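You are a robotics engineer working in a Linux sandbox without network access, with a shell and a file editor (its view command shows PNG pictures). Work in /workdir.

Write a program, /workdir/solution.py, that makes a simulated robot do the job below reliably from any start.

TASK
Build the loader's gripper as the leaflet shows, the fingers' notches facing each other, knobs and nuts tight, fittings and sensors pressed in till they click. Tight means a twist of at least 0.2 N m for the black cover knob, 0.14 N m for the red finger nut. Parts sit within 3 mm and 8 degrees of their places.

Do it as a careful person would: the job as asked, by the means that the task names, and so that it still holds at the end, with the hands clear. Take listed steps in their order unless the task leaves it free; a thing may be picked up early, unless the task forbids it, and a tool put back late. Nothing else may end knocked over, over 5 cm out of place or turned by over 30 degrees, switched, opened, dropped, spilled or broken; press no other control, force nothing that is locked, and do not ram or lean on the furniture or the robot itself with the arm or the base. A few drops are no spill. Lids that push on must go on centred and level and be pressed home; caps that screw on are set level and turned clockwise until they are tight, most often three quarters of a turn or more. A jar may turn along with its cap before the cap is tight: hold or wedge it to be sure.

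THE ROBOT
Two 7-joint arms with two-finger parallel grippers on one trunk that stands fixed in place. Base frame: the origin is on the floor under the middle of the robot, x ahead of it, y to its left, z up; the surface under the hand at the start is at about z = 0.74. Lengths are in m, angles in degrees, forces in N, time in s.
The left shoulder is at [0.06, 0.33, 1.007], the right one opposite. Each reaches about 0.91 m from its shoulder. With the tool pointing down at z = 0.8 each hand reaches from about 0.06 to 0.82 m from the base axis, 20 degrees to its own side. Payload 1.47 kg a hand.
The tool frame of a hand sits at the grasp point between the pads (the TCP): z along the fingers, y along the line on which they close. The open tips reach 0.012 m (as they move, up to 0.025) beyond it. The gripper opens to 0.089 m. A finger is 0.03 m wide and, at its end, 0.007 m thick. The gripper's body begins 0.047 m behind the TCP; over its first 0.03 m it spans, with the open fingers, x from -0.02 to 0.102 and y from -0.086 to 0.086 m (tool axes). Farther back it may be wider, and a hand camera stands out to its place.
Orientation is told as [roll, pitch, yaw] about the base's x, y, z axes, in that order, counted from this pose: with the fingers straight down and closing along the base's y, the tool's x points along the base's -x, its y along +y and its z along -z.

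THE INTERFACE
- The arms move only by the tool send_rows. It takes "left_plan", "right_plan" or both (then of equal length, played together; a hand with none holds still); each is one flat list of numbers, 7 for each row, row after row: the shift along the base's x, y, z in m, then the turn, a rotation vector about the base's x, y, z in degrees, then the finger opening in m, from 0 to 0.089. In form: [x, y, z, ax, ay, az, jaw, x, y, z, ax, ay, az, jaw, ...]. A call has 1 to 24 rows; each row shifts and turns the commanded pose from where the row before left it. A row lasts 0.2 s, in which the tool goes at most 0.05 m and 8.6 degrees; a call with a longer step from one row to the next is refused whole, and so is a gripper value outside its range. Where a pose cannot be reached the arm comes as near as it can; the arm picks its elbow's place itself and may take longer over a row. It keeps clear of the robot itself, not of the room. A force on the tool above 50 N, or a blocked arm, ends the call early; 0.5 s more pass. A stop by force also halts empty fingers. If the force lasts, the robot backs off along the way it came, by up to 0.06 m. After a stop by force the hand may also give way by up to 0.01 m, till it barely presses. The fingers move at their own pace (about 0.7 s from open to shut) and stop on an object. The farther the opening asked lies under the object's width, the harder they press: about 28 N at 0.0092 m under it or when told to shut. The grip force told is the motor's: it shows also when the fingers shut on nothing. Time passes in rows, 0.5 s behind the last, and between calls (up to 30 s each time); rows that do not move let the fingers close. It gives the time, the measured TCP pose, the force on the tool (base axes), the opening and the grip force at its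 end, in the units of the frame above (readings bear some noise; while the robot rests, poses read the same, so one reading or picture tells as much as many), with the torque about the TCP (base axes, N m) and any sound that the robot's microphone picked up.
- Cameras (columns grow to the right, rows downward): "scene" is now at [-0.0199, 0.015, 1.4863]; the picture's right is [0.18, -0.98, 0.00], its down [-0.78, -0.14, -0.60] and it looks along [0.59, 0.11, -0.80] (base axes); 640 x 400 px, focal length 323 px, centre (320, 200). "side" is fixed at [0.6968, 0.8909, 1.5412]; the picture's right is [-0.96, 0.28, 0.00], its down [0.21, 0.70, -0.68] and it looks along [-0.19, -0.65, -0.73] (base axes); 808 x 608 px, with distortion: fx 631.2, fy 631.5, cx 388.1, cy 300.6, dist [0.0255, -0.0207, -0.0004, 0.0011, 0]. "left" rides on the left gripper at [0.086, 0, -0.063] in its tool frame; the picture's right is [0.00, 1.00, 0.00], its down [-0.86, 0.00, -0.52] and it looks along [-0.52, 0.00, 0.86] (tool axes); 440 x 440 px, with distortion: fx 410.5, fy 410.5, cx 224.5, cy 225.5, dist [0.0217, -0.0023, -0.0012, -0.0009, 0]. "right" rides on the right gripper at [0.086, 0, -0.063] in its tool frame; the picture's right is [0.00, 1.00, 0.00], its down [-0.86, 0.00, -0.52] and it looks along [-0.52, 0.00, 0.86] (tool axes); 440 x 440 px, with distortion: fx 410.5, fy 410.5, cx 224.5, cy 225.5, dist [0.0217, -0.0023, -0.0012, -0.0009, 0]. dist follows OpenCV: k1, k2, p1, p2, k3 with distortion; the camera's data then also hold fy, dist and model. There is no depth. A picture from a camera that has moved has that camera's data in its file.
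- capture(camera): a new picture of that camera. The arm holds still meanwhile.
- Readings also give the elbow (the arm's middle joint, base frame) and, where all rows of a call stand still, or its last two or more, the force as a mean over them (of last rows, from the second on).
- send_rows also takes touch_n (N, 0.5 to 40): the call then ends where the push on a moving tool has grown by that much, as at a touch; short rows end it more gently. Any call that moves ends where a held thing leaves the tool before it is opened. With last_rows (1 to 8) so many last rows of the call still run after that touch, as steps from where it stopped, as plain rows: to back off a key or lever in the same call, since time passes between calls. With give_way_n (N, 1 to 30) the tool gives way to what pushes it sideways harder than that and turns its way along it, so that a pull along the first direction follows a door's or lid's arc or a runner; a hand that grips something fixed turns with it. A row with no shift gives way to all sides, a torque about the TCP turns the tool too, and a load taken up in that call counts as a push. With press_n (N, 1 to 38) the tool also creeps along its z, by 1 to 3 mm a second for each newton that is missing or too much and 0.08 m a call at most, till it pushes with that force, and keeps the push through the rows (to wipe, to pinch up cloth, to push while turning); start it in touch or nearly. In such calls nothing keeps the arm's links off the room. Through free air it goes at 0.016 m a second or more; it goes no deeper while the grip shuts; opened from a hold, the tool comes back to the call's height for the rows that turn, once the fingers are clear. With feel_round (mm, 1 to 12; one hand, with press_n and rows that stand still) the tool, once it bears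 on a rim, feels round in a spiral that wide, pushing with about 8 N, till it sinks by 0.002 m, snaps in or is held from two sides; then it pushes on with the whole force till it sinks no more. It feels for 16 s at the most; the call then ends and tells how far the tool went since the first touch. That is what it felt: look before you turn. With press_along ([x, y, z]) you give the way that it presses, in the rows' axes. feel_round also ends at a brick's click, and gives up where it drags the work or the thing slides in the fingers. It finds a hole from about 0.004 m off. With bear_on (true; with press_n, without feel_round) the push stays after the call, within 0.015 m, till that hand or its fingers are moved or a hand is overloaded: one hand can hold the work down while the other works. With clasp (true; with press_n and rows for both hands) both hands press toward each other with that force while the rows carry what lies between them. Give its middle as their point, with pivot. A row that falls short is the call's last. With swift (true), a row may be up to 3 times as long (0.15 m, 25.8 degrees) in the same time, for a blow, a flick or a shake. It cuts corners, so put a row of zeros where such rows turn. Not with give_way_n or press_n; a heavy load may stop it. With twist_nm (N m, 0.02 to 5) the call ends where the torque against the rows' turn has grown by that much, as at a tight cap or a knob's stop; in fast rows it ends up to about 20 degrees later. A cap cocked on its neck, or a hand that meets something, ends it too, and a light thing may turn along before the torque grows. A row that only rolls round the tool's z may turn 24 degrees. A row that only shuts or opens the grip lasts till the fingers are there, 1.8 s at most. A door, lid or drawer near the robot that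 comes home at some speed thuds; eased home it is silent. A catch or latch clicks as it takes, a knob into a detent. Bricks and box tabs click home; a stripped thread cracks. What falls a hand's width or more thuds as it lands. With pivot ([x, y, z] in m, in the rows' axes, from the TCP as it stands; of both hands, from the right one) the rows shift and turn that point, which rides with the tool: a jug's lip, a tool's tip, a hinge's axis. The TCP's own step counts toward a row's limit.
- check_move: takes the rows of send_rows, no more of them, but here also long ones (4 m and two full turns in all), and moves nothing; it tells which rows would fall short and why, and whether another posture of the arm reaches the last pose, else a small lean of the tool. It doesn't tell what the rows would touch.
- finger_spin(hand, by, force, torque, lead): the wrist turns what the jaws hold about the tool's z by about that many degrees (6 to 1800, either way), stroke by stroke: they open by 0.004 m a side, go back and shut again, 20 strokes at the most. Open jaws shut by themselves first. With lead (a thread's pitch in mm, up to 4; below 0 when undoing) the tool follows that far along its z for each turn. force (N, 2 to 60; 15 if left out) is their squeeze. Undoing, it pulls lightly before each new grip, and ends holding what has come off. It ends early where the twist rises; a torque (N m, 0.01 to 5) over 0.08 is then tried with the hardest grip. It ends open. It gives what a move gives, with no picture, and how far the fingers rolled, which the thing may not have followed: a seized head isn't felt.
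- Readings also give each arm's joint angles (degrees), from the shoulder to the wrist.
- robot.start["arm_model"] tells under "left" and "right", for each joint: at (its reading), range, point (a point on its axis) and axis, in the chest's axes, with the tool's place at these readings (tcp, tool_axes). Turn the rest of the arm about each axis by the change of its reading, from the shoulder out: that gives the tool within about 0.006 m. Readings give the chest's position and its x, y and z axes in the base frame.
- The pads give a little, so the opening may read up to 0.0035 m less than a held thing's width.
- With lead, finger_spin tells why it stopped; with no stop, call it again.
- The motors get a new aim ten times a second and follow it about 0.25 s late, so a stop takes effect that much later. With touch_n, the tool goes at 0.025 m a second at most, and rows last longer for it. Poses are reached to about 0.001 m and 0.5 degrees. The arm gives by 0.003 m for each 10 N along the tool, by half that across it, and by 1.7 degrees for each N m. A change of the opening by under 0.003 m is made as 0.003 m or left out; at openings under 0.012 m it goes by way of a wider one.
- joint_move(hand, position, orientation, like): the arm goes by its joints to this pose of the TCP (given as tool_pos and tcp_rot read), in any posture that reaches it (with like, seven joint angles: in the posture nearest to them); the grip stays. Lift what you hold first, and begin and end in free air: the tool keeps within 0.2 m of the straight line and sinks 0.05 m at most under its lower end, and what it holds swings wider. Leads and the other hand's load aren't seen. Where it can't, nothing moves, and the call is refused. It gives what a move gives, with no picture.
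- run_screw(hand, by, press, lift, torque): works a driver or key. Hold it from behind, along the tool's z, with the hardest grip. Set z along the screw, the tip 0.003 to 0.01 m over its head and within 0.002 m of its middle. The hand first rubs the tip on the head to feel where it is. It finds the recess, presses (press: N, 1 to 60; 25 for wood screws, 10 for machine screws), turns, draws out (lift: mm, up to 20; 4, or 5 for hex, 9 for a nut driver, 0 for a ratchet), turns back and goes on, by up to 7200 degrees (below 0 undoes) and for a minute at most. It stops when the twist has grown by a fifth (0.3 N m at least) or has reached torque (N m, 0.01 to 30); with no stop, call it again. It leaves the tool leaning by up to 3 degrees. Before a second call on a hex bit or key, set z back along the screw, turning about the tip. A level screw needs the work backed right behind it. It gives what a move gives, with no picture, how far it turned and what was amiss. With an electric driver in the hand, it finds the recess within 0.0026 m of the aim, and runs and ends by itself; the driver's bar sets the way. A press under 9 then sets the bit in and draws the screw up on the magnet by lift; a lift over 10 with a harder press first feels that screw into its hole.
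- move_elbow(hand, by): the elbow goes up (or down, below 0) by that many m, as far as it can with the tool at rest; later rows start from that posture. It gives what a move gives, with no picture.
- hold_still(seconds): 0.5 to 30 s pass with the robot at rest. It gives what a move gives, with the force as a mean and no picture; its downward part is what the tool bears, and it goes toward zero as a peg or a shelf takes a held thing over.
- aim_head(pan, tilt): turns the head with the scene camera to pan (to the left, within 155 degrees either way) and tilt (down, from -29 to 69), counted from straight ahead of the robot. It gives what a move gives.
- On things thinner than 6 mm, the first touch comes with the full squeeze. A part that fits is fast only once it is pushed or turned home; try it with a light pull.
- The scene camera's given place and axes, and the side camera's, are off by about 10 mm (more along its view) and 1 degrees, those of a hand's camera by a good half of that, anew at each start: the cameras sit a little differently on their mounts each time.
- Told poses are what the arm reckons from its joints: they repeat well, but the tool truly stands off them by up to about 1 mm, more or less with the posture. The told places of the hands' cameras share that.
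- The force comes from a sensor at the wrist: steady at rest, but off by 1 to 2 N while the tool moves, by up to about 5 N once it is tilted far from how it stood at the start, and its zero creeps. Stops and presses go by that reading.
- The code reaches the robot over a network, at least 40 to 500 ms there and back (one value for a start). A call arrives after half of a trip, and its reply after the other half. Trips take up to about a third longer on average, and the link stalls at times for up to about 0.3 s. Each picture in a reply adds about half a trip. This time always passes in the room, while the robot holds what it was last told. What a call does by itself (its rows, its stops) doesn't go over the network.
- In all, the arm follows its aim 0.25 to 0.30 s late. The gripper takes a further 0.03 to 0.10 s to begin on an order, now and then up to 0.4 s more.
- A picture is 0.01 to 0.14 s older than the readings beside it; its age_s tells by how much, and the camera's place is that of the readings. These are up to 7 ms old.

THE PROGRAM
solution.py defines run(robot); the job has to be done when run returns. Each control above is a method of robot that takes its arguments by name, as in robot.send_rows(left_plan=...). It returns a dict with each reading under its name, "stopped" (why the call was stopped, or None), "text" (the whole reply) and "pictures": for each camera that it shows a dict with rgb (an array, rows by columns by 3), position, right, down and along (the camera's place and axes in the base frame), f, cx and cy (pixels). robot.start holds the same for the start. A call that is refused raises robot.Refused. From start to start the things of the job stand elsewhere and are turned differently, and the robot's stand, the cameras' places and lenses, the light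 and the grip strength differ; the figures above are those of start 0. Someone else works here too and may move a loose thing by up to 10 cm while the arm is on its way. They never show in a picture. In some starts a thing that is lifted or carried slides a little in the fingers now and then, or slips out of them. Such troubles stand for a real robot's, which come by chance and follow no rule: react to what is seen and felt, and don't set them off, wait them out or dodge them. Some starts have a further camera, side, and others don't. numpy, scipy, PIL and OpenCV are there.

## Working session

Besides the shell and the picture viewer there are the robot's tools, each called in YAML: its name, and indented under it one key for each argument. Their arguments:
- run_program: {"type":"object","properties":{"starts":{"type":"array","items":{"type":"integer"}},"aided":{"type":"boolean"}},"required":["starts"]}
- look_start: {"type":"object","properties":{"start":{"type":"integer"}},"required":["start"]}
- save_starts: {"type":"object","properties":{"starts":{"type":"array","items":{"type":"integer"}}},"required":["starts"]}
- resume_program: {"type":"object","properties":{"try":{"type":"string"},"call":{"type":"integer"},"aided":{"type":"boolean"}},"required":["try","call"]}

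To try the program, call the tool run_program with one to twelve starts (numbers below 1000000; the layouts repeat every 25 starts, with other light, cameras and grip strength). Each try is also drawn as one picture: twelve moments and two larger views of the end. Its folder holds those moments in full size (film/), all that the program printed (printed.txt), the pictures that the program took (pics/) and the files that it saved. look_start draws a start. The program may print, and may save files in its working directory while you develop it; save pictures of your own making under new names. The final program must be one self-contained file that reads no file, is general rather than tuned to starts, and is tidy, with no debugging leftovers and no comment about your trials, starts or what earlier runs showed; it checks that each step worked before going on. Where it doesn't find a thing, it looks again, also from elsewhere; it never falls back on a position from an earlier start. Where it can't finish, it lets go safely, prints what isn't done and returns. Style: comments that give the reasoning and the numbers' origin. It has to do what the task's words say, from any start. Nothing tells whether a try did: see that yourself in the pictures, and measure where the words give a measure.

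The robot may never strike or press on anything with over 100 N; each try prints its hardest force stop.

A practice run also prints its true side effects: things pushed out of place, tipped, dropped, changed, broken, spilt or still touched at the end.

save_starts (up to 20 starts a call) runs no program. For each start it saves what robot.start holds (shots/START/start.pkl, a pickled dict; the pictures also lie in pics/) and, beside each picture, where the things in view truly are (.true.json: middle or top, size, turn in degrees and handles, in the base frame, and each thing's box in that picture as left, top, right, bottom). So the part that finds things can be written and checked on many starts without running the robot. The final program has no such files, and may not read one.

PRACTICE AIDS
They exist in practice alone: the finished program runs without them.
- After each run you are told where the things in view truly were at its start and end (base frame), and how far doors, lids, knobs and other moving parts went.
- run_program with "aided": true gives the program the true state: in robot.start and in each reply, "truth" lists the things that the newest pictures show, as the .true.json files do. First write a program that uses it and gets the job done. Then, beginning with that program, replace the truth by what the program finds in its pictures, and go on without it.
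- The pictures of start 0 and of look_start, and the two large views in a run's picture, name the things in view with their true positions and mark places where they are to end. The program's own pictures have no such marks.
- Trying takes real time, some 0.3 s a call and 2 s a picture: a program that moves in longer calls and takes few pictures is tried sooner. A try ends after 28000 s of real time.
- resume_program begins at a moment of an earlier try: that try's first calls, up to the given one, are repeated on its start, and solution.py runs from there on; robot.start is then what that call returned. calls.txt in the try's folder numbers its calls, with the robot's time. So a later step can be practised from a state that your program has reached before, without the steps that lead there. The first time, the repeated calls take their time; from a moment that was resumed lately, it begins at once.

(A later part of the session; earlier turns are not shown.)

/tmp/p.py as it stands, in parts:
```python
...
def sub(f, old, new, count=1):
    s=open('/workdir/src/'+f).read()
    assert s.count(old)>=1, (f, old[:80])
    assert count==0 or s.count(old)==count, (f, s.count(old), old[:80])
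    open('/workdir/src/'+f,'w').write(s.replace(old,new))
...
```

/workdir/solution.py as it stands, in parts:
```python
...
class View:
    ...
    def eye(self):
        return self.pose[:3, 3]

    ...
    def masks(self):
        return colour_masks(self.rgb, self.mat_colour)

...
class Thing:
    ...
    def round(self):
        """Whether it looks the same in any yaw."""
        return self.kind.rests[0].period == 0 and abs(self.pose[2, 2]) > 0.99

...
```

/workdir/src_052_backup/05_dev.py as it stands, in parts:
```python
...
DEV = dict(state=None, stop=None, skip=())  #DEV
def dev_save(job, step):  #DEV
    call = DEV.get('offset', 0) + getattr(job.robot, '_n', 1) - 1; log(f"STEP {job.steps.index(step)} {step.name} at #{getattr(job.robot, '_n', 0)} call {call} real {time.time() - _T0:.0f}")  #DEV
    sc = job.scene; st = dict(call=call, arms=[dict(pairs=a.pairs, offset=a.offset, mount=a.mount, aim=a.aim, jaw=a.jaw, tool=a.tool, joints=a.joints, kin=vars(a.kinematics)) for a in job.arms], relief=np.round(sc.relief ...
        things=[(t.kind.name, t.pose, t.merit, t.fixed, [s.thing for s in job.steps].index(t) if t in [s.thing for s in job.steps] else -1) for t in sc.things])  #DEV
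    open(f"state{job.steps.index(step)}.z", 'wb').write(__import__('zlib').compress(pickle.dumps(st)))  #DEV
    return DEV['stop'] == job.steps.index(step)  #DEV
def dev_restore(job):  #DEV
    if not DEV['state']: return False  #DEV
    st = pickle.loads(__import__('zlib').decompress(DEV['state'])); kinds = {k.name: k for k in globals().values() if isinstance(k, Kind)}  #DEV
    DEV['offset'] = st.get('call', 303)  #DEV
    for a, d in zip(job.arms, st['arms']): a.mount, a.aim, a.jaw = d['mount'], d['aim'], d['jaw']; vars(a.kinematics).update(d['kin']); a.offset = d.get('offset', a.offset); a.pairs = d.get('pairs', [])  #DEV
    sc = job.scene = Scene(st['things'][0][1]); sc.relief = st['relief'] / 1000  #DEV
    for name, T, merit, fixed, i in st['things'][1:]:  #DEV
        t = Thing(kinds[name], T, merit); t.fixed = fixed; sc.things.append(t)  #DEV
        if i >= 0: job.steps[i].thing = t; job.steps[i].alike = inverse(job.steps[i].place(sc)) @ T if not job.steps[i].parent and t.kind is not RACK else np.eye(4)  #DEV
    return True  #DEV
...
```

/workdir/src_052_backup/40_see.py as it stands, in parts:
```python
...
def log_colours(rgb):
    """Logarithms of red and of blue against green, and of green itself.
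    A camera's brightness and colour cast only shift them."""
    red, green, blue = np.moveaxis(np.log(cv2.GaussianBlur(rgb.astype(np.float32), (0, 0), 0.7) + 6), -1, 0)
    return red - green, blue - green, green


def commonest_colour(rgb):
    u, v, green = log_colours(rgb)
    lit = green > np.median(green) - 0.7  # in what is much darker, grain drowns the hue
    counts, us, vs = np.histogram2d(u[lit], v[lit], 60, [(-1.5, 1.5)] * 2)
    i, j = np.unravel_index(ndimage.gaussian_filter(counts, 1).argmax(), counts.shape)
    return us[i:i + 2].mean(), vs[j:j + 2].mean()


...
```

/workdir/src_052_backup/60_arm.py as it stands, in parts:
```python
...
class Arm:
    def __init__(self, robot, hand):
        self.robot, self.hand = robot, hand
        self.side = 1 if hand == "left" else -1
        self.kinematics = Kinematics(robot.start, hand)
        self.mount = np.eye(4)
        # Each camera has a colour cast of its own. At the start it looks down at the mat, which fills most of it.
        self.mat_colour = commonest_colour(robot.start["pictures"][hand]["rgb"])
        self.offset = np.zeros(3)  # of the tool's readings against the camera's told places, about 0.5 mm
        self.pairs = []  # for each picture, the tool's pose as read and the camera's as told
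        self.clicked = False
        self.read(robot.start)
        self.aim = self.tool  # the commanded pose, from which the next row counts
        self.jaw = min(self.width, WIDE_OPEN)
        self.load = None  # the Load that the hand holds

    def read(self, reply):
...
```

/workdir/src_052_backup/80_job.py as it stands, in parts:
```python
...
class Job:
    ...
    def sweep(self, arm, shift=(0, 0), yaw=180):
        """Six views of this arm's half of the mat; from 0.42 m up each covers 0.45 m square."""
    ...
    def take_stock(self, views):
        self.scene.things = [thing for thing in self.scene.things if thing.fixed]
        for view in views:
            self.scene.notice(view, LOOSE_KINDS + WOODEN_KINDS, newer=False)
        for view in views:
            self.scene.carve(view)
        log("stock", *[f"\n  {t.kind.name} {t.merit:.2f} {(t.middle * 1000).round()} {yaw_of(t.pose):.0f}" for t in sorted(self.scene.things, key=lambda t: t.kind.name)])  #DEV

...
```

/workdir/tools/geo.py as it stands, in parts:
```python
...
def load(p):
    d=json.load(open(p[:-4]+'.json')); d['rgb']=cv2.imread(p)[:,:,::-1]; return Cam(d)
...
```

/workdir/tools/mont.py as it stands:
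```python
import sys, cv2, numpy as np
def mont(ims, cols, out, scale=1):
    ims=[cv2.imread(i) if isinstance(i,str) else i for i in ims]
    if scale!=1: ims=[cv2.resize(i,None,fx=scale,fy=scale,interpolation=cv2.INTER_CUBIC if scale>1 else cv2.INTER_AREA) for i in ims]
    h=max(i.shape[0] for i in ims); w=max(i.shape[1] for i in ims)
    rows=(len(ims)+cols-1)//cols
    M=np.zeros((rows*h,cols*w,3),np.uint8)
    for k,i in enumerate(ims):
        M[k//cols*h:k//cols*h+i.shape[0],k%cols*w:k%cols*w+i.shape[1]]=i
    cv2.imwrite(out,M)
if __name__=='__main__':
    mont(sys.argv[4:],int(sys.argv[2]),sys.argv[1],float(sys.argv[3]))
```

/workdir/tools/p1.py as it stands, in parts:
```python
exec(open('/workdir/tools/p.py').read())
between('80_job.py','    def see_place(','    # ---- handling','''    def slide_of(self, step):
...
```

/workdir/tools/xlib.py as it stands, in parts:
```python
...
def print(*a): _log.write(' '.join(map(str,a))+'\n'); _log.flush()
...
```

View /workdir/v/a.png

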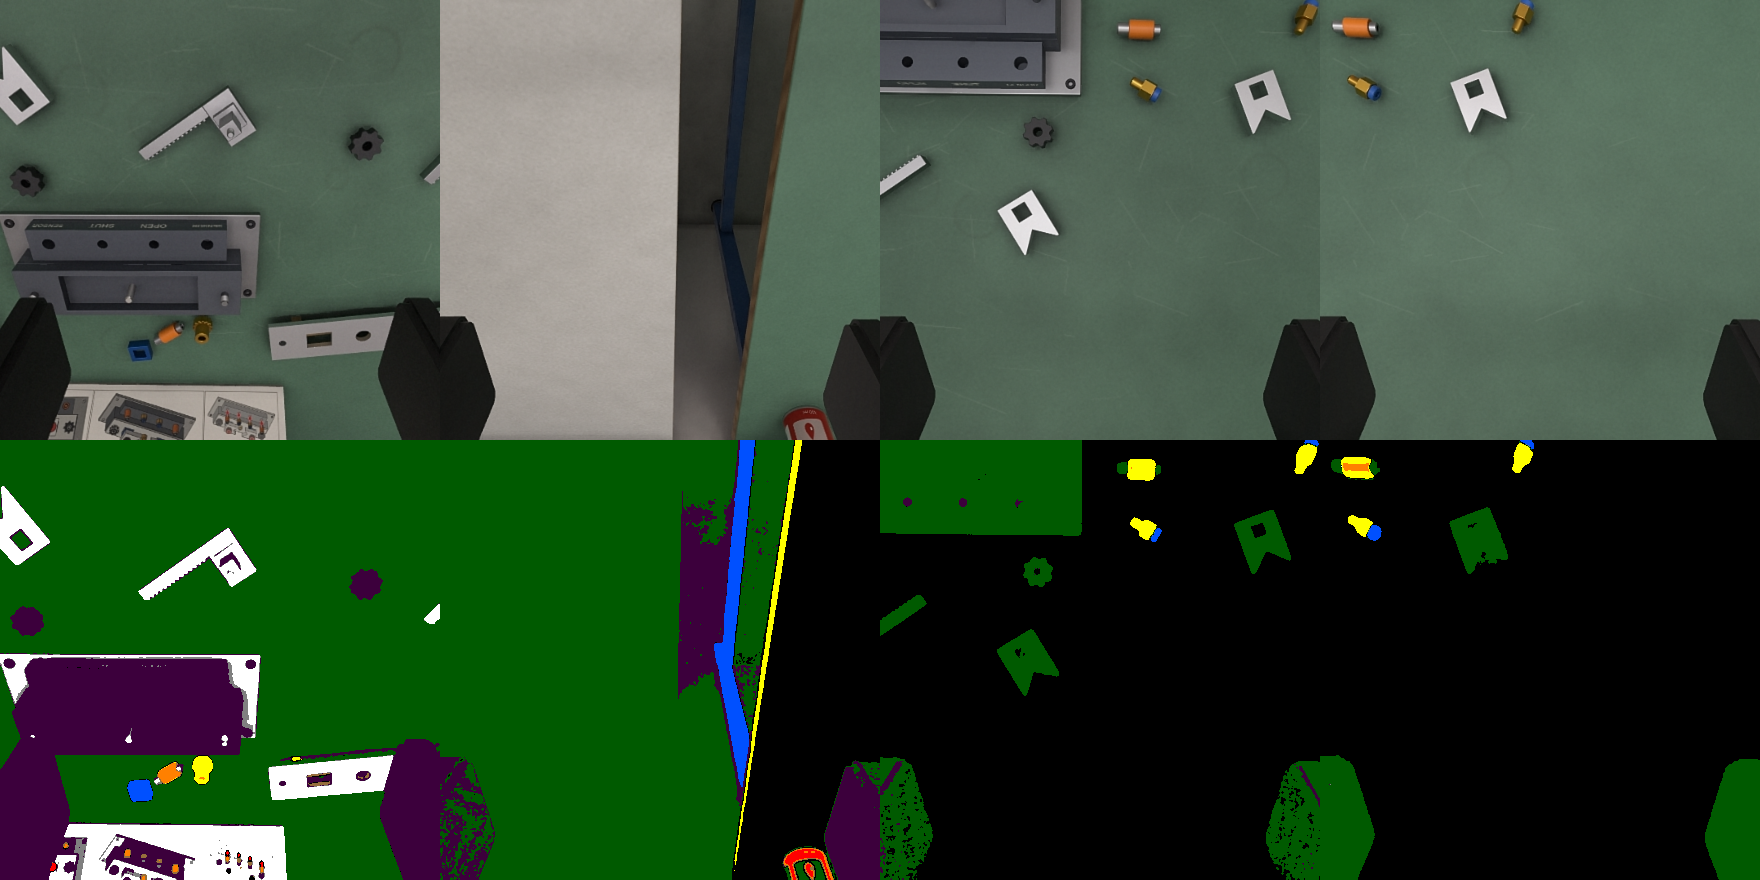

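```bash
cd /workdir && sed -n 200,560p src/80_job.py
```

```text
        options, costs = [], []
        for extra, rank, yaw in itertools.product((0, 0.05, 0.1, 0.18), range(len(pitches)), range(0, 360, 15)):
            options.append(eye_pose(target, least + extra, yaw, pitches[rank]))
            costs.append(extra * 20 + rank + (0 if near is None else apart(options[-1], near)[1] / 120))
        options, points = np.array(options), np.concatenate(hand_points(WIDE_OPEN, WIDE_OPEN))[::2]
        costs = np.where(heights.gaps(heights.wide, options, points) > 0.012, costs, np.inf)
        sight_lines = -(options @ CAMERA)[:, :3, 2]
        rays = target + sight_lines[:, None] * np.arange(0.02, 0.12, 0.005)[:, None]
        costs += 0.5 * Stack(self.scene.solids()).contains(rays).sum(1)
        for view in unlike:
            costs += 10 * np.exp(-np.linalg.norm(sight_lines + view.pose[:3, 2], axis=1) / 0.4)
        costs = np.array([costs + arm.kinematics.strain(options) for arm in arms])
        if not np.isfinite(costs.min()):
            raise Trouble("there is no room to look from")
        which, option = np.unravel_index(costs.argmin(), costs.shape)
        arm = arms[which]
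        self.make_way(arm)
        self.travel(arm, options[option], WIDE_OPEN)
        return arm, arm.look()

    def look_over(self, thing, plan, least, pitches):
        """Looks down on where a thing was seen and updates the scene; gives what is found of its kind."""
        arms, near = ([plan.arm], thing.pose @ plan.grasp.taking) if plan else (self.arms, None)
        _, view = self.view_of(arms, (*thing.middle[:2], self.scene.level), least, pitches, near)
        found = self.scene.notice(view)
        self.scene.carve(view)
        return [other for other in found if other.kind is thing.kind]

    def choose(self, step):
        """The known part that suits the step best: plainly seen, on the step's side, and free to take."""
        side = np.sign(step.place(self.scene)[1, 3] - self.scene.body.pose[1, 3])
        known, choices = self.scene.loose(step.kind), []
        for thing in sorted(known, key=lambda thing: -side * thing.middle[1] - 3 * min(thing.merit, 0.4)):
            plan = plan_for(self.scene, self.arms, thing, step)
            if plan.final:
                return thing, plan
            choices.append((thing, plan))
        return min(choices, key=lambda choice: 1 + choice[1].shoves if choice[1] else 3)

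    def restock(self, kind):
        """Surveys the mat anew for a part that is missing, from other places each time."""
        self.surveys += 1
        shift = ((0.05, -0.08), (-0.05, 0.06), (0, 0))[self.surveys % 3]
        views = [view for arm in self.arms for view in self.sweep(arm, shift)]
        self.take_stock(views)
        if not self.scene.loose(kind):
            # Odd light may have changed its colour. By outline alone a part has a merit over 0.4, clutter under 0.3.
            found = [thing for view in views for thing in self.scene.detect(view.colour_blind(), (kind,))]
            log("BLIND", [(round(t.merit, 2), t.middle) for t in found])  #DEV
            self.scene.things += sorted((thing for thing in found if thing.merit > 0.35), key=lambda t: -t.merit)[:1]
        if not self.scene.loose(kind):
            spots = [spot for view in views for spot in self.scene.strays(view, kind)
                     if 0.25 < spot[0] < self.scene.body.pose[0, 3] + 0.3 and abs(spot[1]) < 0.65]
            log("strays", np.array(spots))  #DEV
            if spots:  # it may be there, but not in its usual rest
                self.scene.lost = Thing(kind, pose(spots[self.surveys % len(spots)]))
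            raise Trouble(f"no {kind.name} is to be seen lying on the mat")

    def locate(self, step):
        """A part for the step, freshly seen from near by, and the plan for it."""
        for _ in range(4):
            if not self.scene.loose(step.kind):
                self.restock(step.kind)
            thing, plan = self.choose(step)
            # From 0.4 m the view takes in the 10 cm by which someone may have moved the part.
            found = (self.look_over(thing, plan, 0.2 + step.kind.radius, (LOOKING_DOWN, 42))
                     or self.look_over(thing, plan, 0.4, (20, 42, LOOKING_DOWN)))
            if found:
                thing = min(found, key=lambda other: np.linalg.norm(other.middle - thing.middle))
                plan = plan_for(self.scene, self.arms, thing, step)
                if not plan:
                    self.scene.lost = thing
                    raise Trouble(f"no way was found to take the {step.kind.name}")
                return thing, plan
            if thing in self.scene.things:
                self.scene.things.remove(thing)
        raise Trouble(f"no {step.kind.name} was found where it had been seen")

    def hunt(self):
        """Looks for the lost part from three sides: from near by if its whereabouts are in the
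        scene, else from far enough to take in where it may have bounced. True if it shows."""
        scene, lost = self.scene, self.scene.lost
        # A right pose has a merit of about 1, a wrong one up to 0.7. From afar a hint will do.
        target, distance, reach, least = lost.middle, 0.18 + 0.8 * lost.kind.radius, 0.025, 0.72
        if lost not in scene.things:
            target[2], distance, reach, least = scene.heights().exact[cells_of(target)], 0.33, 0.14, 0.58
        arm, view = self.view_of(self.arms, target, distance, (LOOKING_DOWN, 42, 20))
        views = [view]
        for _ in range(2):
            views.append(self.view_of([arm], target, distance, (0, 60, 10, 20), unlike=views)[1])
        for view in views:
            view.pose = inverse(scene.reckoning_error(view, target)) @ view.pose
        scene.things = [thing for thing in scene.things if thing is not lost]
        log_hunt(scene, views, lost, reach)  #DEV
        found = Hunt(scene, lost.kind, views).find(lost, reach)
        log("  HUNT", lost.kind.name, reach, "merit", found.merit, found.middle * 1000, "from", lost.middle * 1000, "tipped", found.kind.tipped_by(found.pose[2, :3]), [v.number for v in views], np.array([support_of(v, found.shape, found.pose, scene.solids())[0] for v in views]))  #DEV
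        if found.merit < least:
            return False
        scene.lost = found
        scene.things.append(found)
        return True

    @staticmethod
    def see_load(arm, view):
        """Measures how the part lies in the fingers; True if it has slid since the last look.

        Between flat pads it can slide along their two sides, and turn. One camera misjudges
        distance by millimetres, so it cannot tell the two sides apart; but a part's weight and
        the pushes on it are upright. So it is free to the side only as far as the hand has pitched.
        """
        load, shape = arm.load, arm.load.kind.shape
        pads, known = arm.tool @ pose((0, 0, tip_reach(load.width) - 6 * MM)), arm.tool @ load.local
        lean, slid = np.degrees(np.arctan2(-arm.tool[2, 0], -arm.tool[2, 2])), False
        if load.lean is None:  # the first look, with the part still on the mat
            T = fit(view, shape, known, pads, (1, 1.5, 0.3, 0.2, 0.2, 0.4), 2.5 * MM)
            support, load.lean = support_of(view, shape, T)[0], lean
        else:
            T = fit(view, shape, known, pads, (0.2, 0.3, 0.2, 0.1, 0.1, 0.1), 1 * MM)
            support = support_of(view, shape, T)[0]
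            upright = nudged(pads, (0, 0, 0, 0, (lean + load.lean) / 2, 0))
            slack = (0.15 + abs(lean - load.lean) / 60, 0.5, 4, 0.2, 4, 0.2)
            starts = [(0, 0, z, 0, pitch, 0) for z in (0, 3, -3, 6) for pitch in (0, -7, 7)]
            better, free = best_fit(view, shape, known, upright, slack, 2 * MM, starts)
            change = inverse(pads) @ free @ inverse(known) @ pads  #DEV
            log("    free", load.kind.name, support, better, change[:3, 3] * 1000, turn_vector(change[:3, :3]), "SLID" * bool(better > support + 0.15))  #DEV
            # A slide of 1 mm takes about half of the edges off their places; chance gains far less.
            if better > support + 0.15:
                T, support, slid = free, better, True
        change = inverse(pads) @ T @ inverse(known) @ pads  #DEV
        log("    load", load.kind.name, support, change[:3, 3] * 1000, turn_vector(change[:3, :3]))  #DEV
        log_fit(view, load.kind, T)  #DEV
        if support < 0.4:
            raise Trouble(f"it does not show how the {load.kind.name} lies in the fingers")
        load.local = inverse(arm.tool) @ T
        return slid

    def slide_of(self, step):
        """The rack that the step's part goes onto, and what sits on its post."""
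        riders = [other.thing for other in self.steps if other.parent is step.parent and other.thing]
        return step.parent.thing, riders

    def slide_offset(self, step):
        """The shift along the slot by which the step's rack stands off the middle."""
        place = step.parent.place(self.scene)
        return (step.parent.thing.pose - place)[:3, 3] @ place[:3, 0] * place[:3, 0]

    def see_place(self, arm, view, step):
        """Gives the error of the arm's own reckoning, as the body shows it; updates the step's rack."""
        scene = self.scene
        held = [(arm.load.kind.shape, arm.tool @ arm.load.local)] if arm.load else []
        error = scene.reckoning_error(view, step.place(scene)[:3, 3], held)
        if step.parent:
            # A rack slides along its slot at a touch, and takes along what sits on its post.
            rack, riders = self.slide_of(step)
            stack = Stack([(thing.kind.shape, inverse(rack.pose) @ thing.pose) for thing in [rack] + riders])
            others, T = scene.solids([rack] + riders, error) + held, error @ rack.pose
            middle = (inverse(rack.pose) @ step.parent.place(scene))[0, 3] / MM
            starts = [(x, 0, 0, 0, 0, 0) for x in (0, middle, middle - 3, middle + 3)]
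            support, T = best_fit(view, stack, T, T, (1.5, 0.7, 0, 0, 0, 0.5), 2 * MM, starts, others)
            if support < 0.4:  # hidden; where it was last seen is the better guess
                log("    rack hidden", support)  #DEV
                return error
            move = inverse(error) @ T @ inverse(rack.pose)
            for thing in [rack] + riders:
                thing.pose = move @ thing.pose
            T = fit(view, RACK.shape, T, T, (0.4, 0.4, 0, 0, 0, 0.2), 0.7 * MM, scene.solids([rack], error) + held)
            log("    rack", support, (inverse(error @ rack.pose) @ T)[:3, 3] * 1000, "at", (inverse(step.parent.place(scene)) @ inverse(error) @ T)[:3, 3] * 1000)  #DEV
            log_fit(view, RACK, T)  #DEV
            rack.pose = inverse(error) @ T
        return error

    # ---- handling

    def pick(self, thing, plan):
        arm, grasp, kind, width = plan.arm, plan.grasp, thing.kind, plan.grasp.width
        self.make_way(arm)
        tool = thing.pose @ grasp.taking
        tips = apply(tool, hand_points(width, width)[0])[:, 2].min()
        gap = max(0.03, apply(thing.pose, kind.skin)[:, 2].max() + 0.012 - tips)
        self.scene.misses.append(tool)  # until it has worked, so that a retry takes another grasp
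        self.travel(arm, raised(tool, gap), grasp.opening)
        view = arm.look()  #DEV
        support, T = self.scene.refit(view, thing)  #DEV
        support, T = self.scene.refit(arm.look(), thing)  #FINAL
        log("    pregrasp", kind.name, support, (T - thing.pose)[:3, 3] * 1000, yaw_of(T) - yaw_of(thing.pose))  #DEV
        log_fit(view, kind, T)  #DEV
        if support < (0.3 if thing.tumbled else 0.45) or apart(T, thing.pose)[0] > 5 * MM:
            raise Trouble(f"the {kind.name} is no longer where it was seen")
        thing.pose, tool = T, T @ grasp.taking
        arm.move(arm.corrected(raised(tool, gap - 0.018)), 0.01)
        self.reach_down(arm, tool)
        arm.set_jaw(width - FIRM)
        if not -5 * MM < arm.width - width < 2 * MM + 4 * MM * (not plan.final):
            raise Trouble(f"the fingers missed the {kind.name}")
        self.scene.misses.pop()
        self.scene.forget(thing)
        if kind is COVER and not thing.tumbled and thing.middle[2] > self.scene.level + 0.01:
            self.scene.things.append(Thing(TRESTLE, flat_pose(*thing.middle[:2], self.scene.level, yaw_of(T))))
        local = inverse(arm.tool) @ tool @ inverse(grasp.local)
        arm.load = Load(kind, local, arm.width, plan.goal if thing.tumbled else T)
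        if plan.final:
            self.see_load(arm, arm.look())

    def reach_down(self, arm, tool):
        if arm.move(arm.corrected(tool), 2 * MM, touch_n=5):
            if arm.tool[2, 3] > tool[2, 3] + 2 * MM:
                raise Trouble("a finger met something on its way down")
            arm.rise(0.7 * MM)

    def let_go(self, arm):
        """Gives the Thing that was the arm's load."""
        load, arm.load = arm.load, None
        arm.set_jaw(arm.width + RELEASE + 1.5 * MM)
        return Thing(load.kind, arm.tool @ load.local)

    def set_down(self, arm, goal):
        """Puts the load on the mat, by touch; without a goal, on whatever lies straight below."""
        if goal is None:
            arm.move(raised(arm.aim, self.scene.level - arm.aim[2, 3]), 4 * MM, touch_n=3)
        elif np.greater(apart(arm.aim, tool := goal @ inverse(arm.load.local)), (0.005, 3)).any():
            self.travel(arm, raised(tool, 0.018))
            arm.move(raised(tool, -8 * MM), 1.5 * MM, touch_n=3)
        thing = self.let_go(arm)
        self.scene.things.append(thing)
        arm.rise(0.04)
        return thing

    def shove(self, thing, plan):
        arm, tool, shift = plan.arm, thing.pose @ plan.grasp.taking, (plan.goal - thing.pose)[:3, 3]
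        self.make_way(arm)
        self.scene.misses.append(tool)  # should the part stay where it is, the next push will be another
        self.travel(arm, raised(tool, 0.025), 0.0)
        self.reach_down(arm, tool)
        arm.move(shifted(arm.aim, shift), 5 * MM, touch_n=12)  # far more than any part takes to slide
        thing.pose = shifted(thing.pose, (arm.tool - tool)[:3, 3] * (1, 1, 0))
        arm.move(shifted(arm.aim, -4 * MM * unit(shift)))
        arm.rise(0.04)

    def relocate(self, thing, plan):
        """Brings a thing to a stop on its way; gives its record there."""
        log("  relocate", plan.arm.hand, "shove" * bool(plan.shoves), plan.cost, tilt_of(thing.pose @ plan.grasp.taking), tilt_of(plan.goal @ plan.grasp.local), thing.middle, apply(plan.goal, thing.kind.middle), thing.kind.tipped_by(plan.goal[2, :3]))  #DEV
        if plan.shoves:
            self.shove(thing, plan)
            return thing
        self.pick(thing, plan)
        return self.set_down(plan.arm, plan.goal)

    def lower_in(self, arm, step, tool):
        """Lowers the part from just over its mouth; True if it gets as deep as it should."""
        arm.move(raised(tool, step.mouth + 3.5 * MM), 5 * MM)
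        if self.see_load(arm, arm.look()):
            return False
        end = arm.corrected(tool)
        enough = step.mouth - 0.6 * MM if step.twist else step.drop + 2.5 * MM
        # A light touch finds the seat. Mouths have lead-ins 2 mm wide, down which a firmer push guides the part.
        for push in (4, 10, 12):
            rows, height = [], arm.aim[2, 3] - tool[2, 3]
            while height > -2 * MM:
                # A stop takes 0.25 s to act, so the rows are short wherever a touch is likely.
                height -= 3 * MM if step.drop + 5.5 * MM < height < step.mouth - 6 * MM else 0.8 * MM
                rows.append(raised(end, height))
            arm.play(rows, touch_n=push)
            log("    left", push, (arm.tool - tool)[:3, 3] @ tool[:3, :3] * 1000 * (1, 1, 0), (arm.tool - tool)[2, 3] * 1000, arm.force)  #DEV
            if arm.tool[2, 3] - tool[2, 3] < enough:
                return True
            end[:2, 3] = arm.tool[:2, 3]  # the next push goes on from where this one has guided the part
        # A knob or nut that resists a light pull has caught its thread after all.
        return bool(step.twist) and arm.move(raised(arm.aim, 3 * MM), 0.6 * MM, touch_n=4)

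    def insert(self, arm, step):
        """Brings the part that the arm holds into its place; gives the tool's pose with the part fully home."""
        hover = step.top + (0.022 if step.parent else 0.014)
        self.travel(arm, raised(step.seat(self.scene) @ inverse(arm.load.local), hover))
        # Later tries go a lead-in's width to each side.
        for aside in ((0, 0), (0, 0), (-2, 0), (2, 0), (0, 2), (0, -2)):
            view = arm.look()
            self.see_load(arm, view)
            error = self.see_place(arm, view, step)
            tool = error @ step.seat(self.scene) @ inverse(arm.load.local)
            tool = shifted(tool, turn((0, 0, yaw_of(tool))) @ (*aside, 0) * MM)
            arm.move(raised(tool, step.top + 8 * MM), 8 * MM)
            if self.lower_in(arm, step, tool):
                return tool
            arm.rise(tool[2, 3] + hover - arm.aim[2, 3])
        step.failures.append((arm, tool))
        raise Trouble(f"the {step.name} does not go in")

    def screw(self, arm, step, seated):
        """Runs a knob or nut down its stud, stroke by stroke, and tightens it. The fingers end open round it."""
        load, arm.load = arm.load, None
        grip, lead = step.kind.grip, THREAD_LEAD[step.kind]
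        # Across the pads the part is centred, whatever the camera says.
        axis = apply(arm.tool, load.local[:3, 3] * (abs(load.local[0, 3]) > 1.5 * MM, 0, 1))
        axis[2] = (seated @ load.local)[2, 3] + grip.middle[2] - grip.depth + tip_reach(grip.width)
        height = arm.tool[2, 3] - seated[2, 3]

        def clockwise(start, angles):
            return [flat_pose(*axis, -angle) @ pose(-axis) @ start for angle in angles]

        def room():
            return 168 - arm.kinematics.sense * arm.joints[6]

        def regrip():
            """Back by whole lobes of the knob, and toward where the stud pulled the hand."""
            axis[:2] += np.clip(0.1 * arm.force[:2], -1, 1) * MM
            arm.set_jaw(load.width + CLEAR)
            arm.aim = raised(arm.aim, (arm.tool - arm.aim)[2, 3])  # rolling rows follow the thread by themselves
            upright = pose(axis + max(height, 0) * UP, tool_axes(yaw_of(arm.tool) + 180))
            arm.move(upright)
            arm.play(clockwise(upright, -22.5 * np.arange(1, 2 * int((335 - room()) / 45) + 1)))
            arm.set_jaw(load.width - LIGHT)
            if arm.width < load.width - 3 * MM:
                raise Trouble(f"the {step.name} is no longer between the fingers")

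        for stroke in range(16):  # about 7 strokes of 315 degrees bring it down
            before = arm.joints[6]
            pace = 15 if stroke else 8  # the first grip may be askew, and only a pure roll may go fast
            if room() < 30 or not arm.play(clockwise(arm.aim, np.arange(pace, room(), pace)), twist_nm=0.08):
                height -= lead * abs(arm.joints[6] - before) / 360
                regrip()
                continue
            height -= lead * abs(arm.joints[6] - before) / 360
            if room() < 70:
                regrip()
            # The sensor's zero is off by a few hundredths, so the aim is half as much again as is asked for.
            arm.set_jaw(load.width - FIRM)
            twists = []
            while len(twists) < 12 and max(twists, default=0) < 1.5 * step.twist:
                arm.play(clockwise(arm.aim, (2, 4)))
                twists.append(arm.moment[2])
            arm.set_jaw(load.width + CLEAR)
            log("    twists", np.array(twists), arm.moment[2], "height", height * 1000, stroke)  #DEV
            if max(twists) - arm.moment[2] > 1.15 * step.twist:
                return
            regrip()
        raise Trouble(f"the {step.name} does not get tight")

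    def centre_slide(self, arm, step):
        """With the fingers round its nut, pushes a rack back to the middle of its slot."""
        for _ in range(3):
            self.see_place(arm, arm.look(), step)
            offset = self.slide_offset(step)
            if np.linalg.norm(offset) < 0.9 * MM:
                return
            log("    centring", offset * 1000)  #DEV
            arm.set_jaw(step.kind.grip.width - LIGHT)
            arm.move(shifted(arm.aim, -offset), 1 * MM)
            arm.set_jaw(step.kind.grip.width + CLEAR)
            rack, riders = self.slide_of(step)
            for thing in [rack] + riders:
                thing.pose = shifted(thing.pose, -offset)

    def press(self, step):
        """Presses on the part's top with the shut fingers till it clicks: plugs need up to 30 N. Gives the arm."""
        top = apply(step.place(self.scene), (0, 0, step.kind.shape.bounds()[1, 2]))
        options = [pose(top - axes[:, 2] * tip_reach(0), axes) for axes in
                   [tool_axes(yaw_of(self.scene.body.pose) + yaw) for yaw in range(0, 360, 15)]]
        crowding = self.scene.heights(without=step.thing).crowding(options, 0.0, 0.0)
        costs = np.array([arm.kinematics.strain(options, HEADROOM) + 5 * np.linalg.norm(arm.tool[:3, 3] - top)
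                          for arm in self.arms]) + crowding
        which, option = np.unravel_index(costs.argmin(), costs.shape)
```

```bash
cd /workdir && cat runs/052_start221/pics/000_right.json; echo; head -5 runs/052_start221/calls.txt | cut -c1-250; cat > /tmp/cast4.py <<'E'
exec(open('/workdir/tools/dev.py').read())
rows=[]; P=[]
for d in sorted(glob.glob('runs/0[2-5]*')):
    for h in ('left','right'):
        fs=sorted(glob.glob(f'{d}/pics/*_{h}.png'),key=lambda p:int(os.path.basename(p).split('_')[0]))
        if len(fs)<7 or '000_' not in fs[0]: continue
        js=[json.load(open(p[:-4]+'.json')) for p in fs[:7]]
        if not all(j['along'][2]<-0.99 and j['position'][2]>1.1 for j in js[1:]): continue
        P.append((*js[0]['position'],*js[0]['along']))
        rgb=np.vstack([cv2.imread(p)[::2,::2,::-1] for p in fs[1:7]])
        u,v,g=log_colours(rgb); lit=g>np.median(g)-0.7
        counts,us,vs=np.histogram2d(u[lit],v[lit],60,[(-1.5,1.5)]*2); c=ndimage.gaussian_filter(counts,1)
        pk=np.argwhere(c==ndimage.maximum_filter(c,3)); val=np.sort(c[tuple(pk.T)])[::-1]
        u0,v0=commonest_colour(rgb)
        rows.append((int(d.split('start')[-1]),h=='right',u0,v0,(np.hypot(u-u0,v-v0)<.13).mean(),val[1]/val[0]))
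R=np.array(rows,float); P=np.array(P); print(len(R))
print('u+v',np.percentile(R[:,2]+R[:,3],[0,50,100]),'share',np.percentile(R[:,4],[0,5,50,100]),'second peak',np.percentile(R[:,5],[0,50,95,100]))
print(R[np.argsort(-R[:,5])[:5]]); print(R[np.isin(R[:,0],(211,221))])
P[:,1]*=np.where(R[:,1],-1,1); print(np.percentile(P,[0,1,50,99,100],axis=0))
E
timeout 500 python3 /tmp/cast4.py
```

```text
{"position": [0.368, -0.6623, 1.1294], "right": [0.0002, 1.0, 0.0005], "down": [0.8568, -0.0005, 0.5156], "along": [0.5156, 0.0003, -0.8568], "f": 410.5, "cx": 224.5, "cy": 225.5, "fy": 410.5, "dist": [0.0217, -0.0023, -0.0012, -0.0009, 0], "model": "radial", "age_s": 0.112}
1 3.1 s joint_move
2 7.5 s joint_move
3 7.7 s capture
4 8.8 s send_rows
5 10.9 s joint_move
343
u+v [-0.5 -0.4 -0.3] share [0.624 0.667 0.707 0.784] second peak [0.111 0.194 0.292 0.404]
[[141.      0.     -0.225  -0.225   0.646   0.404]
 [166.      0.     -0.175  -0.225   0.656   0.364]
 [150.      1.     -0.225  -0.175   0.665   0.352]
 [ 50.      1.     -0.175  -0.225   0.663   0.339]
 [192.      0.     -0.225  -0.175   0.646   0.338]]
[[211.      0.     -0.175  -0.175   0.698   0.244]
 [211.      1.     -0.475   0.025   0.739   0.164]
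 [211.      0.     -0.175  -0.175   0.696   0.245]
 [211.      1.     -0.475   0.025   0.737   0.164]
 [221.      0.     -0.175  -0.175   0.722   0.191]
 [221.      1.     -0.225  -0.175   0.698   0.205]]
[[ 0.252 -0.02   1.044  0.514 -0.005 -0.858]
 [ 0.267  0.007  1.052  0.515 -0.003 -0.857]
 [ 0.336  0.169  1.12   0.517  0.    -0.856]
 [ 0.431  0.469  1.174  0.52   0.004 -0.854]
 [ 0.499  0.662  1.174  0.521  0.004 -0.854]]
```

```bash
cd /workdir && sed -n 560,760p src/80_job.py
```

```text
        which, option = np.unravel_index(costs.argmin(), costs.shape)
        arm, tool = self.arms[which], options[option]
        self.make_way(arm)
        self.travel(arm, raised(tool, 0.014), 0.0)
        arm.move(arm.corrected(tool), 1 * MM, touch_n=3)
        for _ in range(10):
            if self.clicked or arm.force[2] > 34 or arm.tool[2, 3] < tool[2, 3] - 4 * MM:
                break
            arm.move(raised(arm.aim, -3 * MM), 1 * MM)  # about 7 N more
        log("    pressed", self.clicked, (arm.tool[2, 3] - tool[2, 3]) * 1000, arm.force)  #DEV
        arm.move(raised(tool, 0.03), 0.01)
        if not self.clicked:
            raise Trouble(f"the {step.name} did not click")
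        return arm

    def examine(self, arm, view, step):
        """How the view shows the step's part: the support and its pose."""
        error = self.see_place(arm, view, step)
        seat, shape = error @ step.seat(self.scene), step.kind.shape
        others = self.scene.solids([step.thing], error)
        # It sits on its guide, so a miss is mostly one of height or lean. Only a rack is free to slide.
        slack = (2, 2, 0.5, 1, 1, 2) if step.kind is RACK else (0.6, 0.6, 2, 2, 2, 5)
        starts = [(0, 0, z, 0, 0, 0) for z in np.arange(0, step.mouth / MM + 2, 4)]
        starts += [(0, 0, 0, 0, 0, yaw) for yaw in (-20, 20) if step.kind in (KNOB, FITTING)]
        support, T = best_fit(view, shape, seat, pose(apply(seat, step.kind.middle)), slack, 2.5 * MM, starts, others)
        off = inverse(seat) @ T  #DEV
        log("    sits", step.name, support, off[:3, 3] * 1000, turn_vector(off[:3, :3]))  #DEV
        log_fit(view, step.kind, T)  #DEV
        return support, inverse(error) @ T

    def confirm(self, arm, step, higher=0.0):
        """Checks that the part sits in its place, or up to so much higher; gives its pose.

        The first look is from where `arm` stands; a doubt is settled from other sides.
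        """
        thing, views = step.thing, []
        for _ in range(3):
            if arm and not views:
                views.append(arm.look())
            else:
                arm, view = self.view_of([arm] if arm else self.arms, thing.middle, 0.18, (5, 15, 25), unlike=views)
                views.append(view)
            support, T = self.examine(arm, views[-1], step)
            if support > 0.55 and step.accepts(self.scene, T, higher):
                if thing.kind is RACK:
                    thing.pose = flat_pose(*T[:2, 3], thing.pose[2, 3], yaw_of(T))
                return T
        thing.pose, thing.fixed, step.thing, self.scene.lost = T, False, None, thing
        raise Trouble(f"the {step.name} does not sit in its place")

    # ---- the steps

    def fetch(self, step):
        """Takes a part for the step, by way of other spots if need be; gives the arm that holds it."""
        for arm in self.arms:
            arm.clicked = False
        for _ in range(5):
            thing, plan = self.locate(step)
            if plan.final:
                log("  plan", plan.arm.hand, plan.cost, tilt_of(thing.pose @ plan.grasp.taking), plan.goal[:3, 3], plan.grasp.opening)  #DEV
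                self.pick(thing, plan)
                step.alike = inverse(step.place(self.scene)) @ plan.goal
                return plan.arm
            thing = self.relocate(thing, plan)
            thing.pose = step.kind.settled(thing.pose, self.scene.level)
        raise Trouble(f"the {step.kind.name} could not be brought within reach")

    def rescue(self, step):
        """Finds the lost part and, unless it has fallen into its place, lays it in its usual rest on the mat."""
        scene, kind = self.scene, step.kind
        for _ in range(8):
            near_by = scene.lost in scene.things
            if not self.hunt():
                if not near_by:
                    scene.lost = None  # a survey of the whole mat will follow
                    return
            elif near_by:
                thing = scene.lost
                if step.accepts(scene, thing.pose, step.mouth if step.twist else step.drop * step.clicks):
                    scene.forget(thing)
                    return self.put_in_place(step)
                settled = kind.settled(thing.pose, scene.level)
                on_mat = thing.middle[2] < apply(settled, kind.middle)[2] + 2.5 * MM
                if on_mat and kind.tipped_by(thing.pose[2, :3]) < 7:
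                    scene.forget(thing)
                    return scene.things.append(Thing(kind, settled))
                plan = plan_righting(scene, self.arms, thing) or plan_shove(scene, self.arms, thing)
                if not plan:
                    raise Trouble(f"no way was found to free the {kind.name}")
                scene.lost = self.relocate(thing, plan)
        raise Trouble(f"the {kind.name} could not be laid the right way up")

    def put_in_place(self, step):
        step.thing = Thing(step.kind, step.seat(self.scene), fixed=True)
        self.scene.things.append(step.thing)

    def take_on_stud(self, step):
        """Grips a knob or nut anew whose screwing was broken off; gives the arm and its pose when home."""
        T, kind = self.confirm(None, step, step.mouth), step.kind
        thing, heights = step.thing, self.scene.heights(without=step.thing)
        thing.pose = T = flat_pose(*T[:3, 3], yaw_of(T))
        plan = best_move(self.arms, kind, T, grasps_of(self.scene, kind, T, heights), [T], heights, step.lean)
        if not plan:
            raise Trouble(f"there is no room to grip the {step.name}")
        self.pick(thing, plan)
        return plan.arm, raised(plan.arm.tool, step.seat(self.scene)[2, 3] - T[2, 3])

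    def mount(self, step):
        """Does a step, or what is left of it."""
        arm = None
        if self.scene.lost:
            self.rescue(step)
        if not step.thing or step.twist:
            if step.thing:
                arm, seated = self.take_on_stud(step)
            else:
                arm = self.fetch(step)
                seated = self.insert(arm, step)
            self.put_in_place(step)
            if step.twist:
                self.screw(arm, step, seated)
                if step.parent:
                    self.centre_slide(arm, step)
            else:
                self.let_go(arm)
            arm.rise(0.045)
        if step.clicks:
            self.confirm(arm, step, step.drop + 2 * MM)
            arm = self.press(step)
        self.confirm(arm, step)
        if step.parent and step.twist and np.linalg.norm(self.slide_offset(step)) > 2 * MM:  # of the 3 mm allowed
            raise Trouble(f"the {step.parent.name} is off the middle of its slot")
        step.done = True

    def recover(self):
        """Brings both hands, empty, into free air."""
        for arm in self.arms:
            load = arm.load
            if load and arm.gripping:
                refuge, load.refuge = load.refuge, None  # should the way there fail, it is set down where it is
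                self.scene.lost = self.set_down(arm, refuge)
            elif load:
                log("SLIP", load.kind.name, arm.tool[:3, 3], load.refuge[:3, 3] if load.refuge is not None else None)  #DEV
                self.scene.lost, arm.load = Thing(load.kind, arm.tool @ load.local), None
            elif arm.gripping:
                arm.set_jaw(arm.width + CLEAR)
            if self.scene and arm.tool[2, 3] < self.scene.level + 0.15:
                arm.rise(0.04)
            arm.move_by_joints(arm.tool, arm.joints)  # this sets the commanded pose anew

    def persist(self, action, *arguments):
        """Tries an action up to eight times; True once it has worked."""
        for attempt in range(8):
            try:
                if attempt:
                    self.recover()
                if attempt in (3, 5):  # a fresh approach, in case the arms' postures are to blame
                    self.withdraw()
                action(*arguments)
                return True
            except Exception as trouble:  # also a refused call, or a fit that an odd picture upsets
                print(f"Trouble: {trouble}")
                log("TROUBLE", trouble, "" if isinstance(trouble, Trouble) else __import__("traceback").format_exc())  #DEV
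        return False

    def withdraw(self):
        self.recover()
        for arm in self.arms:
            self.park(arm)

    def build(self):
        """Works through the leaflet until a step fails, then lets go and draws the hands back."""
        if dev_restore(self) or self.persist(self.survey):  #DEV
        if self.persist(self.survey):  #FINAL
            for step in self.steps:
                if step.thing: step.done = True; continue  #DEV
                if dev_save(self, step): break  #DEV
                if not self.persist(self.mount, step):
                    break
        self.persist(self.withdraw)
        left = [step.name for step in self.steps if not step.done]
        print(f"Not done: {', '.join(left)}." if left else "The gripper is built.")


def run(robot):
    Job(robot).build()
```

```bash
cd /workdir && cat > /tmp/e.py <<'E'
exec(open('/workdir/tools/p.py').read())
sub('60_arm.py','''        # Each camera has a colour cast of its own. At the start it looks down at the mat, which fills most of it.
        self.mat_colour = commonest_colour(robot.start["pictures"][hand]["rgb"])
''','''        self.mat_colour = None  # as this hand's camera renders it
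''')
sub('80_job.py','''            views.append(arm.look())
        return views

    def sight_body''','''            views.append(arm.look())
        # Each camera has a colour cast of its own. It shows on the mat, which fills two thirds of these views.
        arm.mat_colour = commonest_colour(np.vstack([view.rgb for view in views]))
        for view in views:
            view.mat_colour = arm.mat_colour
        return views

    def sight_body''')
sub('05_dev.py',"dict(pairs=a.pairs, offset","dict(mat=a.mat_colour, pairs=a.pairs, offset")
sub('05_dev.py',"a.pairs = d.get('pairs', [])","a.pairs = d.get('pairs', []); a.mat_colour = d.get('mat', (-0.2, -0.2))")
E
python3 /tmp/e.py && python3 tools/build.py --final && awk 'length>120' solution.py; grep -c "DEV\|FINAL" solution.py; diff backup_final_e.py solution.py; grep -n "mat_colour" solution.py
cat > /tmp/t.py <<'E'
import glob, json, os, time, cv2, numpy as np
S={}; exec(open('/workdir/solution.py').read(),S)
def loadpic(p):
    d=json.load(open(p[:-4]+'.json')); d['rgb']=cv2.imread(p)[:,:,::-1].copy(); return d
for d in ('runs/052_start221','runs/052_start211'):
    allv=[]
    for h in ('left','right'):
        fs=sorted(glob.glob(f'{d}/pics/*_{h}.png'),key=lambda p:int(os.path.basename(p).split('_')[0]))[1:7]
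        pics=iter([loadpic(p) for p in fs])
        class A:
            side=1; aim=np.eye(4); mat_colour=None
            def look(self):
                p=next(pics); return S['View'](p,self.mat_colour,np.eye(4),S['told_pose'](p)@S['inverse'](S['CAMERA']),0.089)
        job=S['Job'].__new__(S['Job']); job.make_way=lambda a:None; job.travel=lambda *a:None
        a=A(); t=time.time(); views=job.sweep(a); print(d,h,a.mat_colour,round(time.time()-t,2),[round(float(v.masks['mat'].mean()),2) for v in views]); allv+=views
    s,T=max((S['find_body'](v) for v in allv),key=lambda e:e[0]); print(s,T[:3,3])
    job.scene=S['Scene'](S['flat_pose'](*T[:2,3],0.74,S['yaw_of'](T))); job.take_stock(allv)
    print(sorted((t.kind.name,round(float(t.merit),2)) for t in job.scene.things))
E
timeout 500 python3 /tmp/t.py
```

```text
2606 lines
0
1432,1433c1432
<         # Each camera has a colour cast of its own. At the start it looks down at the mat, which fills most of it.
<         self.mat_colour = commonest_colour(robot.start["pictures"][hand]["rgb"])
---
>         self.mat_colour = None  # as this hand's camera renders it
2033a2033,2036
>         # Each camera has a colour cast of its own. It shows on the mat, which fills two thirds of these views.
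>         arm.mat_colour = commonest_colour(np.vstack([view.rgb for view in views]))
>         for view in views:
>             view.mat_colour = arm.mat_colour
477:    def __init__(self, picture, mat_colour, mount, tool, width):
478:        self.told, self.mat_colour, self.tool, self.width = told_pose(picture), mat_colour, tool, width
502:        return colour_masks(self.rgb, self.mat_colour)
705:def colour_masks(rgb, mat_colour):
709:    mat = np.hypot(u - mat_colour[0], v - mat_colour[1]) < 0.13
1432:        self.mat_colour = None  # as this hand's camera renders it
1561:        return View(picture, self.mat_colour, self.mount, self.tool, self.width)
2034:        arm.mat_colour = commonest_colour(np.vstack([view.rgb for view in views]))
2036:            view.mat_colour = arm.mat_colour
runs/052_start221 left (np.float64(-0.17499999999999993), np.float64(-0.17499999999999993)) 0.08 [0.91, 0.82, 0.62, 0.39, 0.77, 0.82]
runs/052_start221 right (np.float64(-0.22499999999999998), np.float64(-0.17499999999999993)) 0.06 [0.6, 0.58, 0.79, 0.52, 0.82, 0.93]
0.7345124453455862 [0.62781823 0.10280143 0.734218  ]
[('body', 1.0), ('cover', 0.6), ('fitting', 0.63), ('fitting', 0.71), ('knob', 0.54), ('knob', 0.57), ('notched finger', 0.8), ('notched finger', 0.85), ('nut', 0.88), ('nut', 0.9), ('pinion', 0.85), ('rack', 0.71), ('rack', 0.72), ('riser', 0.84), ('riser', 0.85), ('sensor', 0.47), ('sensor', 0.54), ('wooden holder', 0.64)]
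runs/052_start211 left (np.float64(-0.17499999999999993), np.float64(-0.17499999999999993)) 0.07 [0.68, 0.62, 0.74, 0.45, 0.79, 0.92]
runs/052_start211 right (np.float64(-0.475), np.float64(0.025000000000000022)) 0.05 [0.91, 0.86, 0.64, 0.36, 0.78, 0.85]
0.8088379896621218 [ 0.621544   -0.05509686  0.73843461]
[('body', 1.0), ('cover', 0.64), ('fitting', 0.61), ('fitting', 0.66), ('knob', 0.44), ('knob', 0.62), ('notched finger', 0.21), ('notched finger', 0.74), ('notched finger', 0.86), ('nut', 0.81), ('nut', 0.88), ('pinion', 0.86), ('rack', 0.73), ('rack', 0.74), ('riser', 0.79), ('riser', 0.84), ('sensor', 0.5), ('sensor', 0.5), ('wooden holder', 0.62)]
```

```bash
cd /workdir && cp solution.py backup_final_f.py && rm -rf src_053_backup && cp -r src src_053_backup
```

```text
(no output)
```

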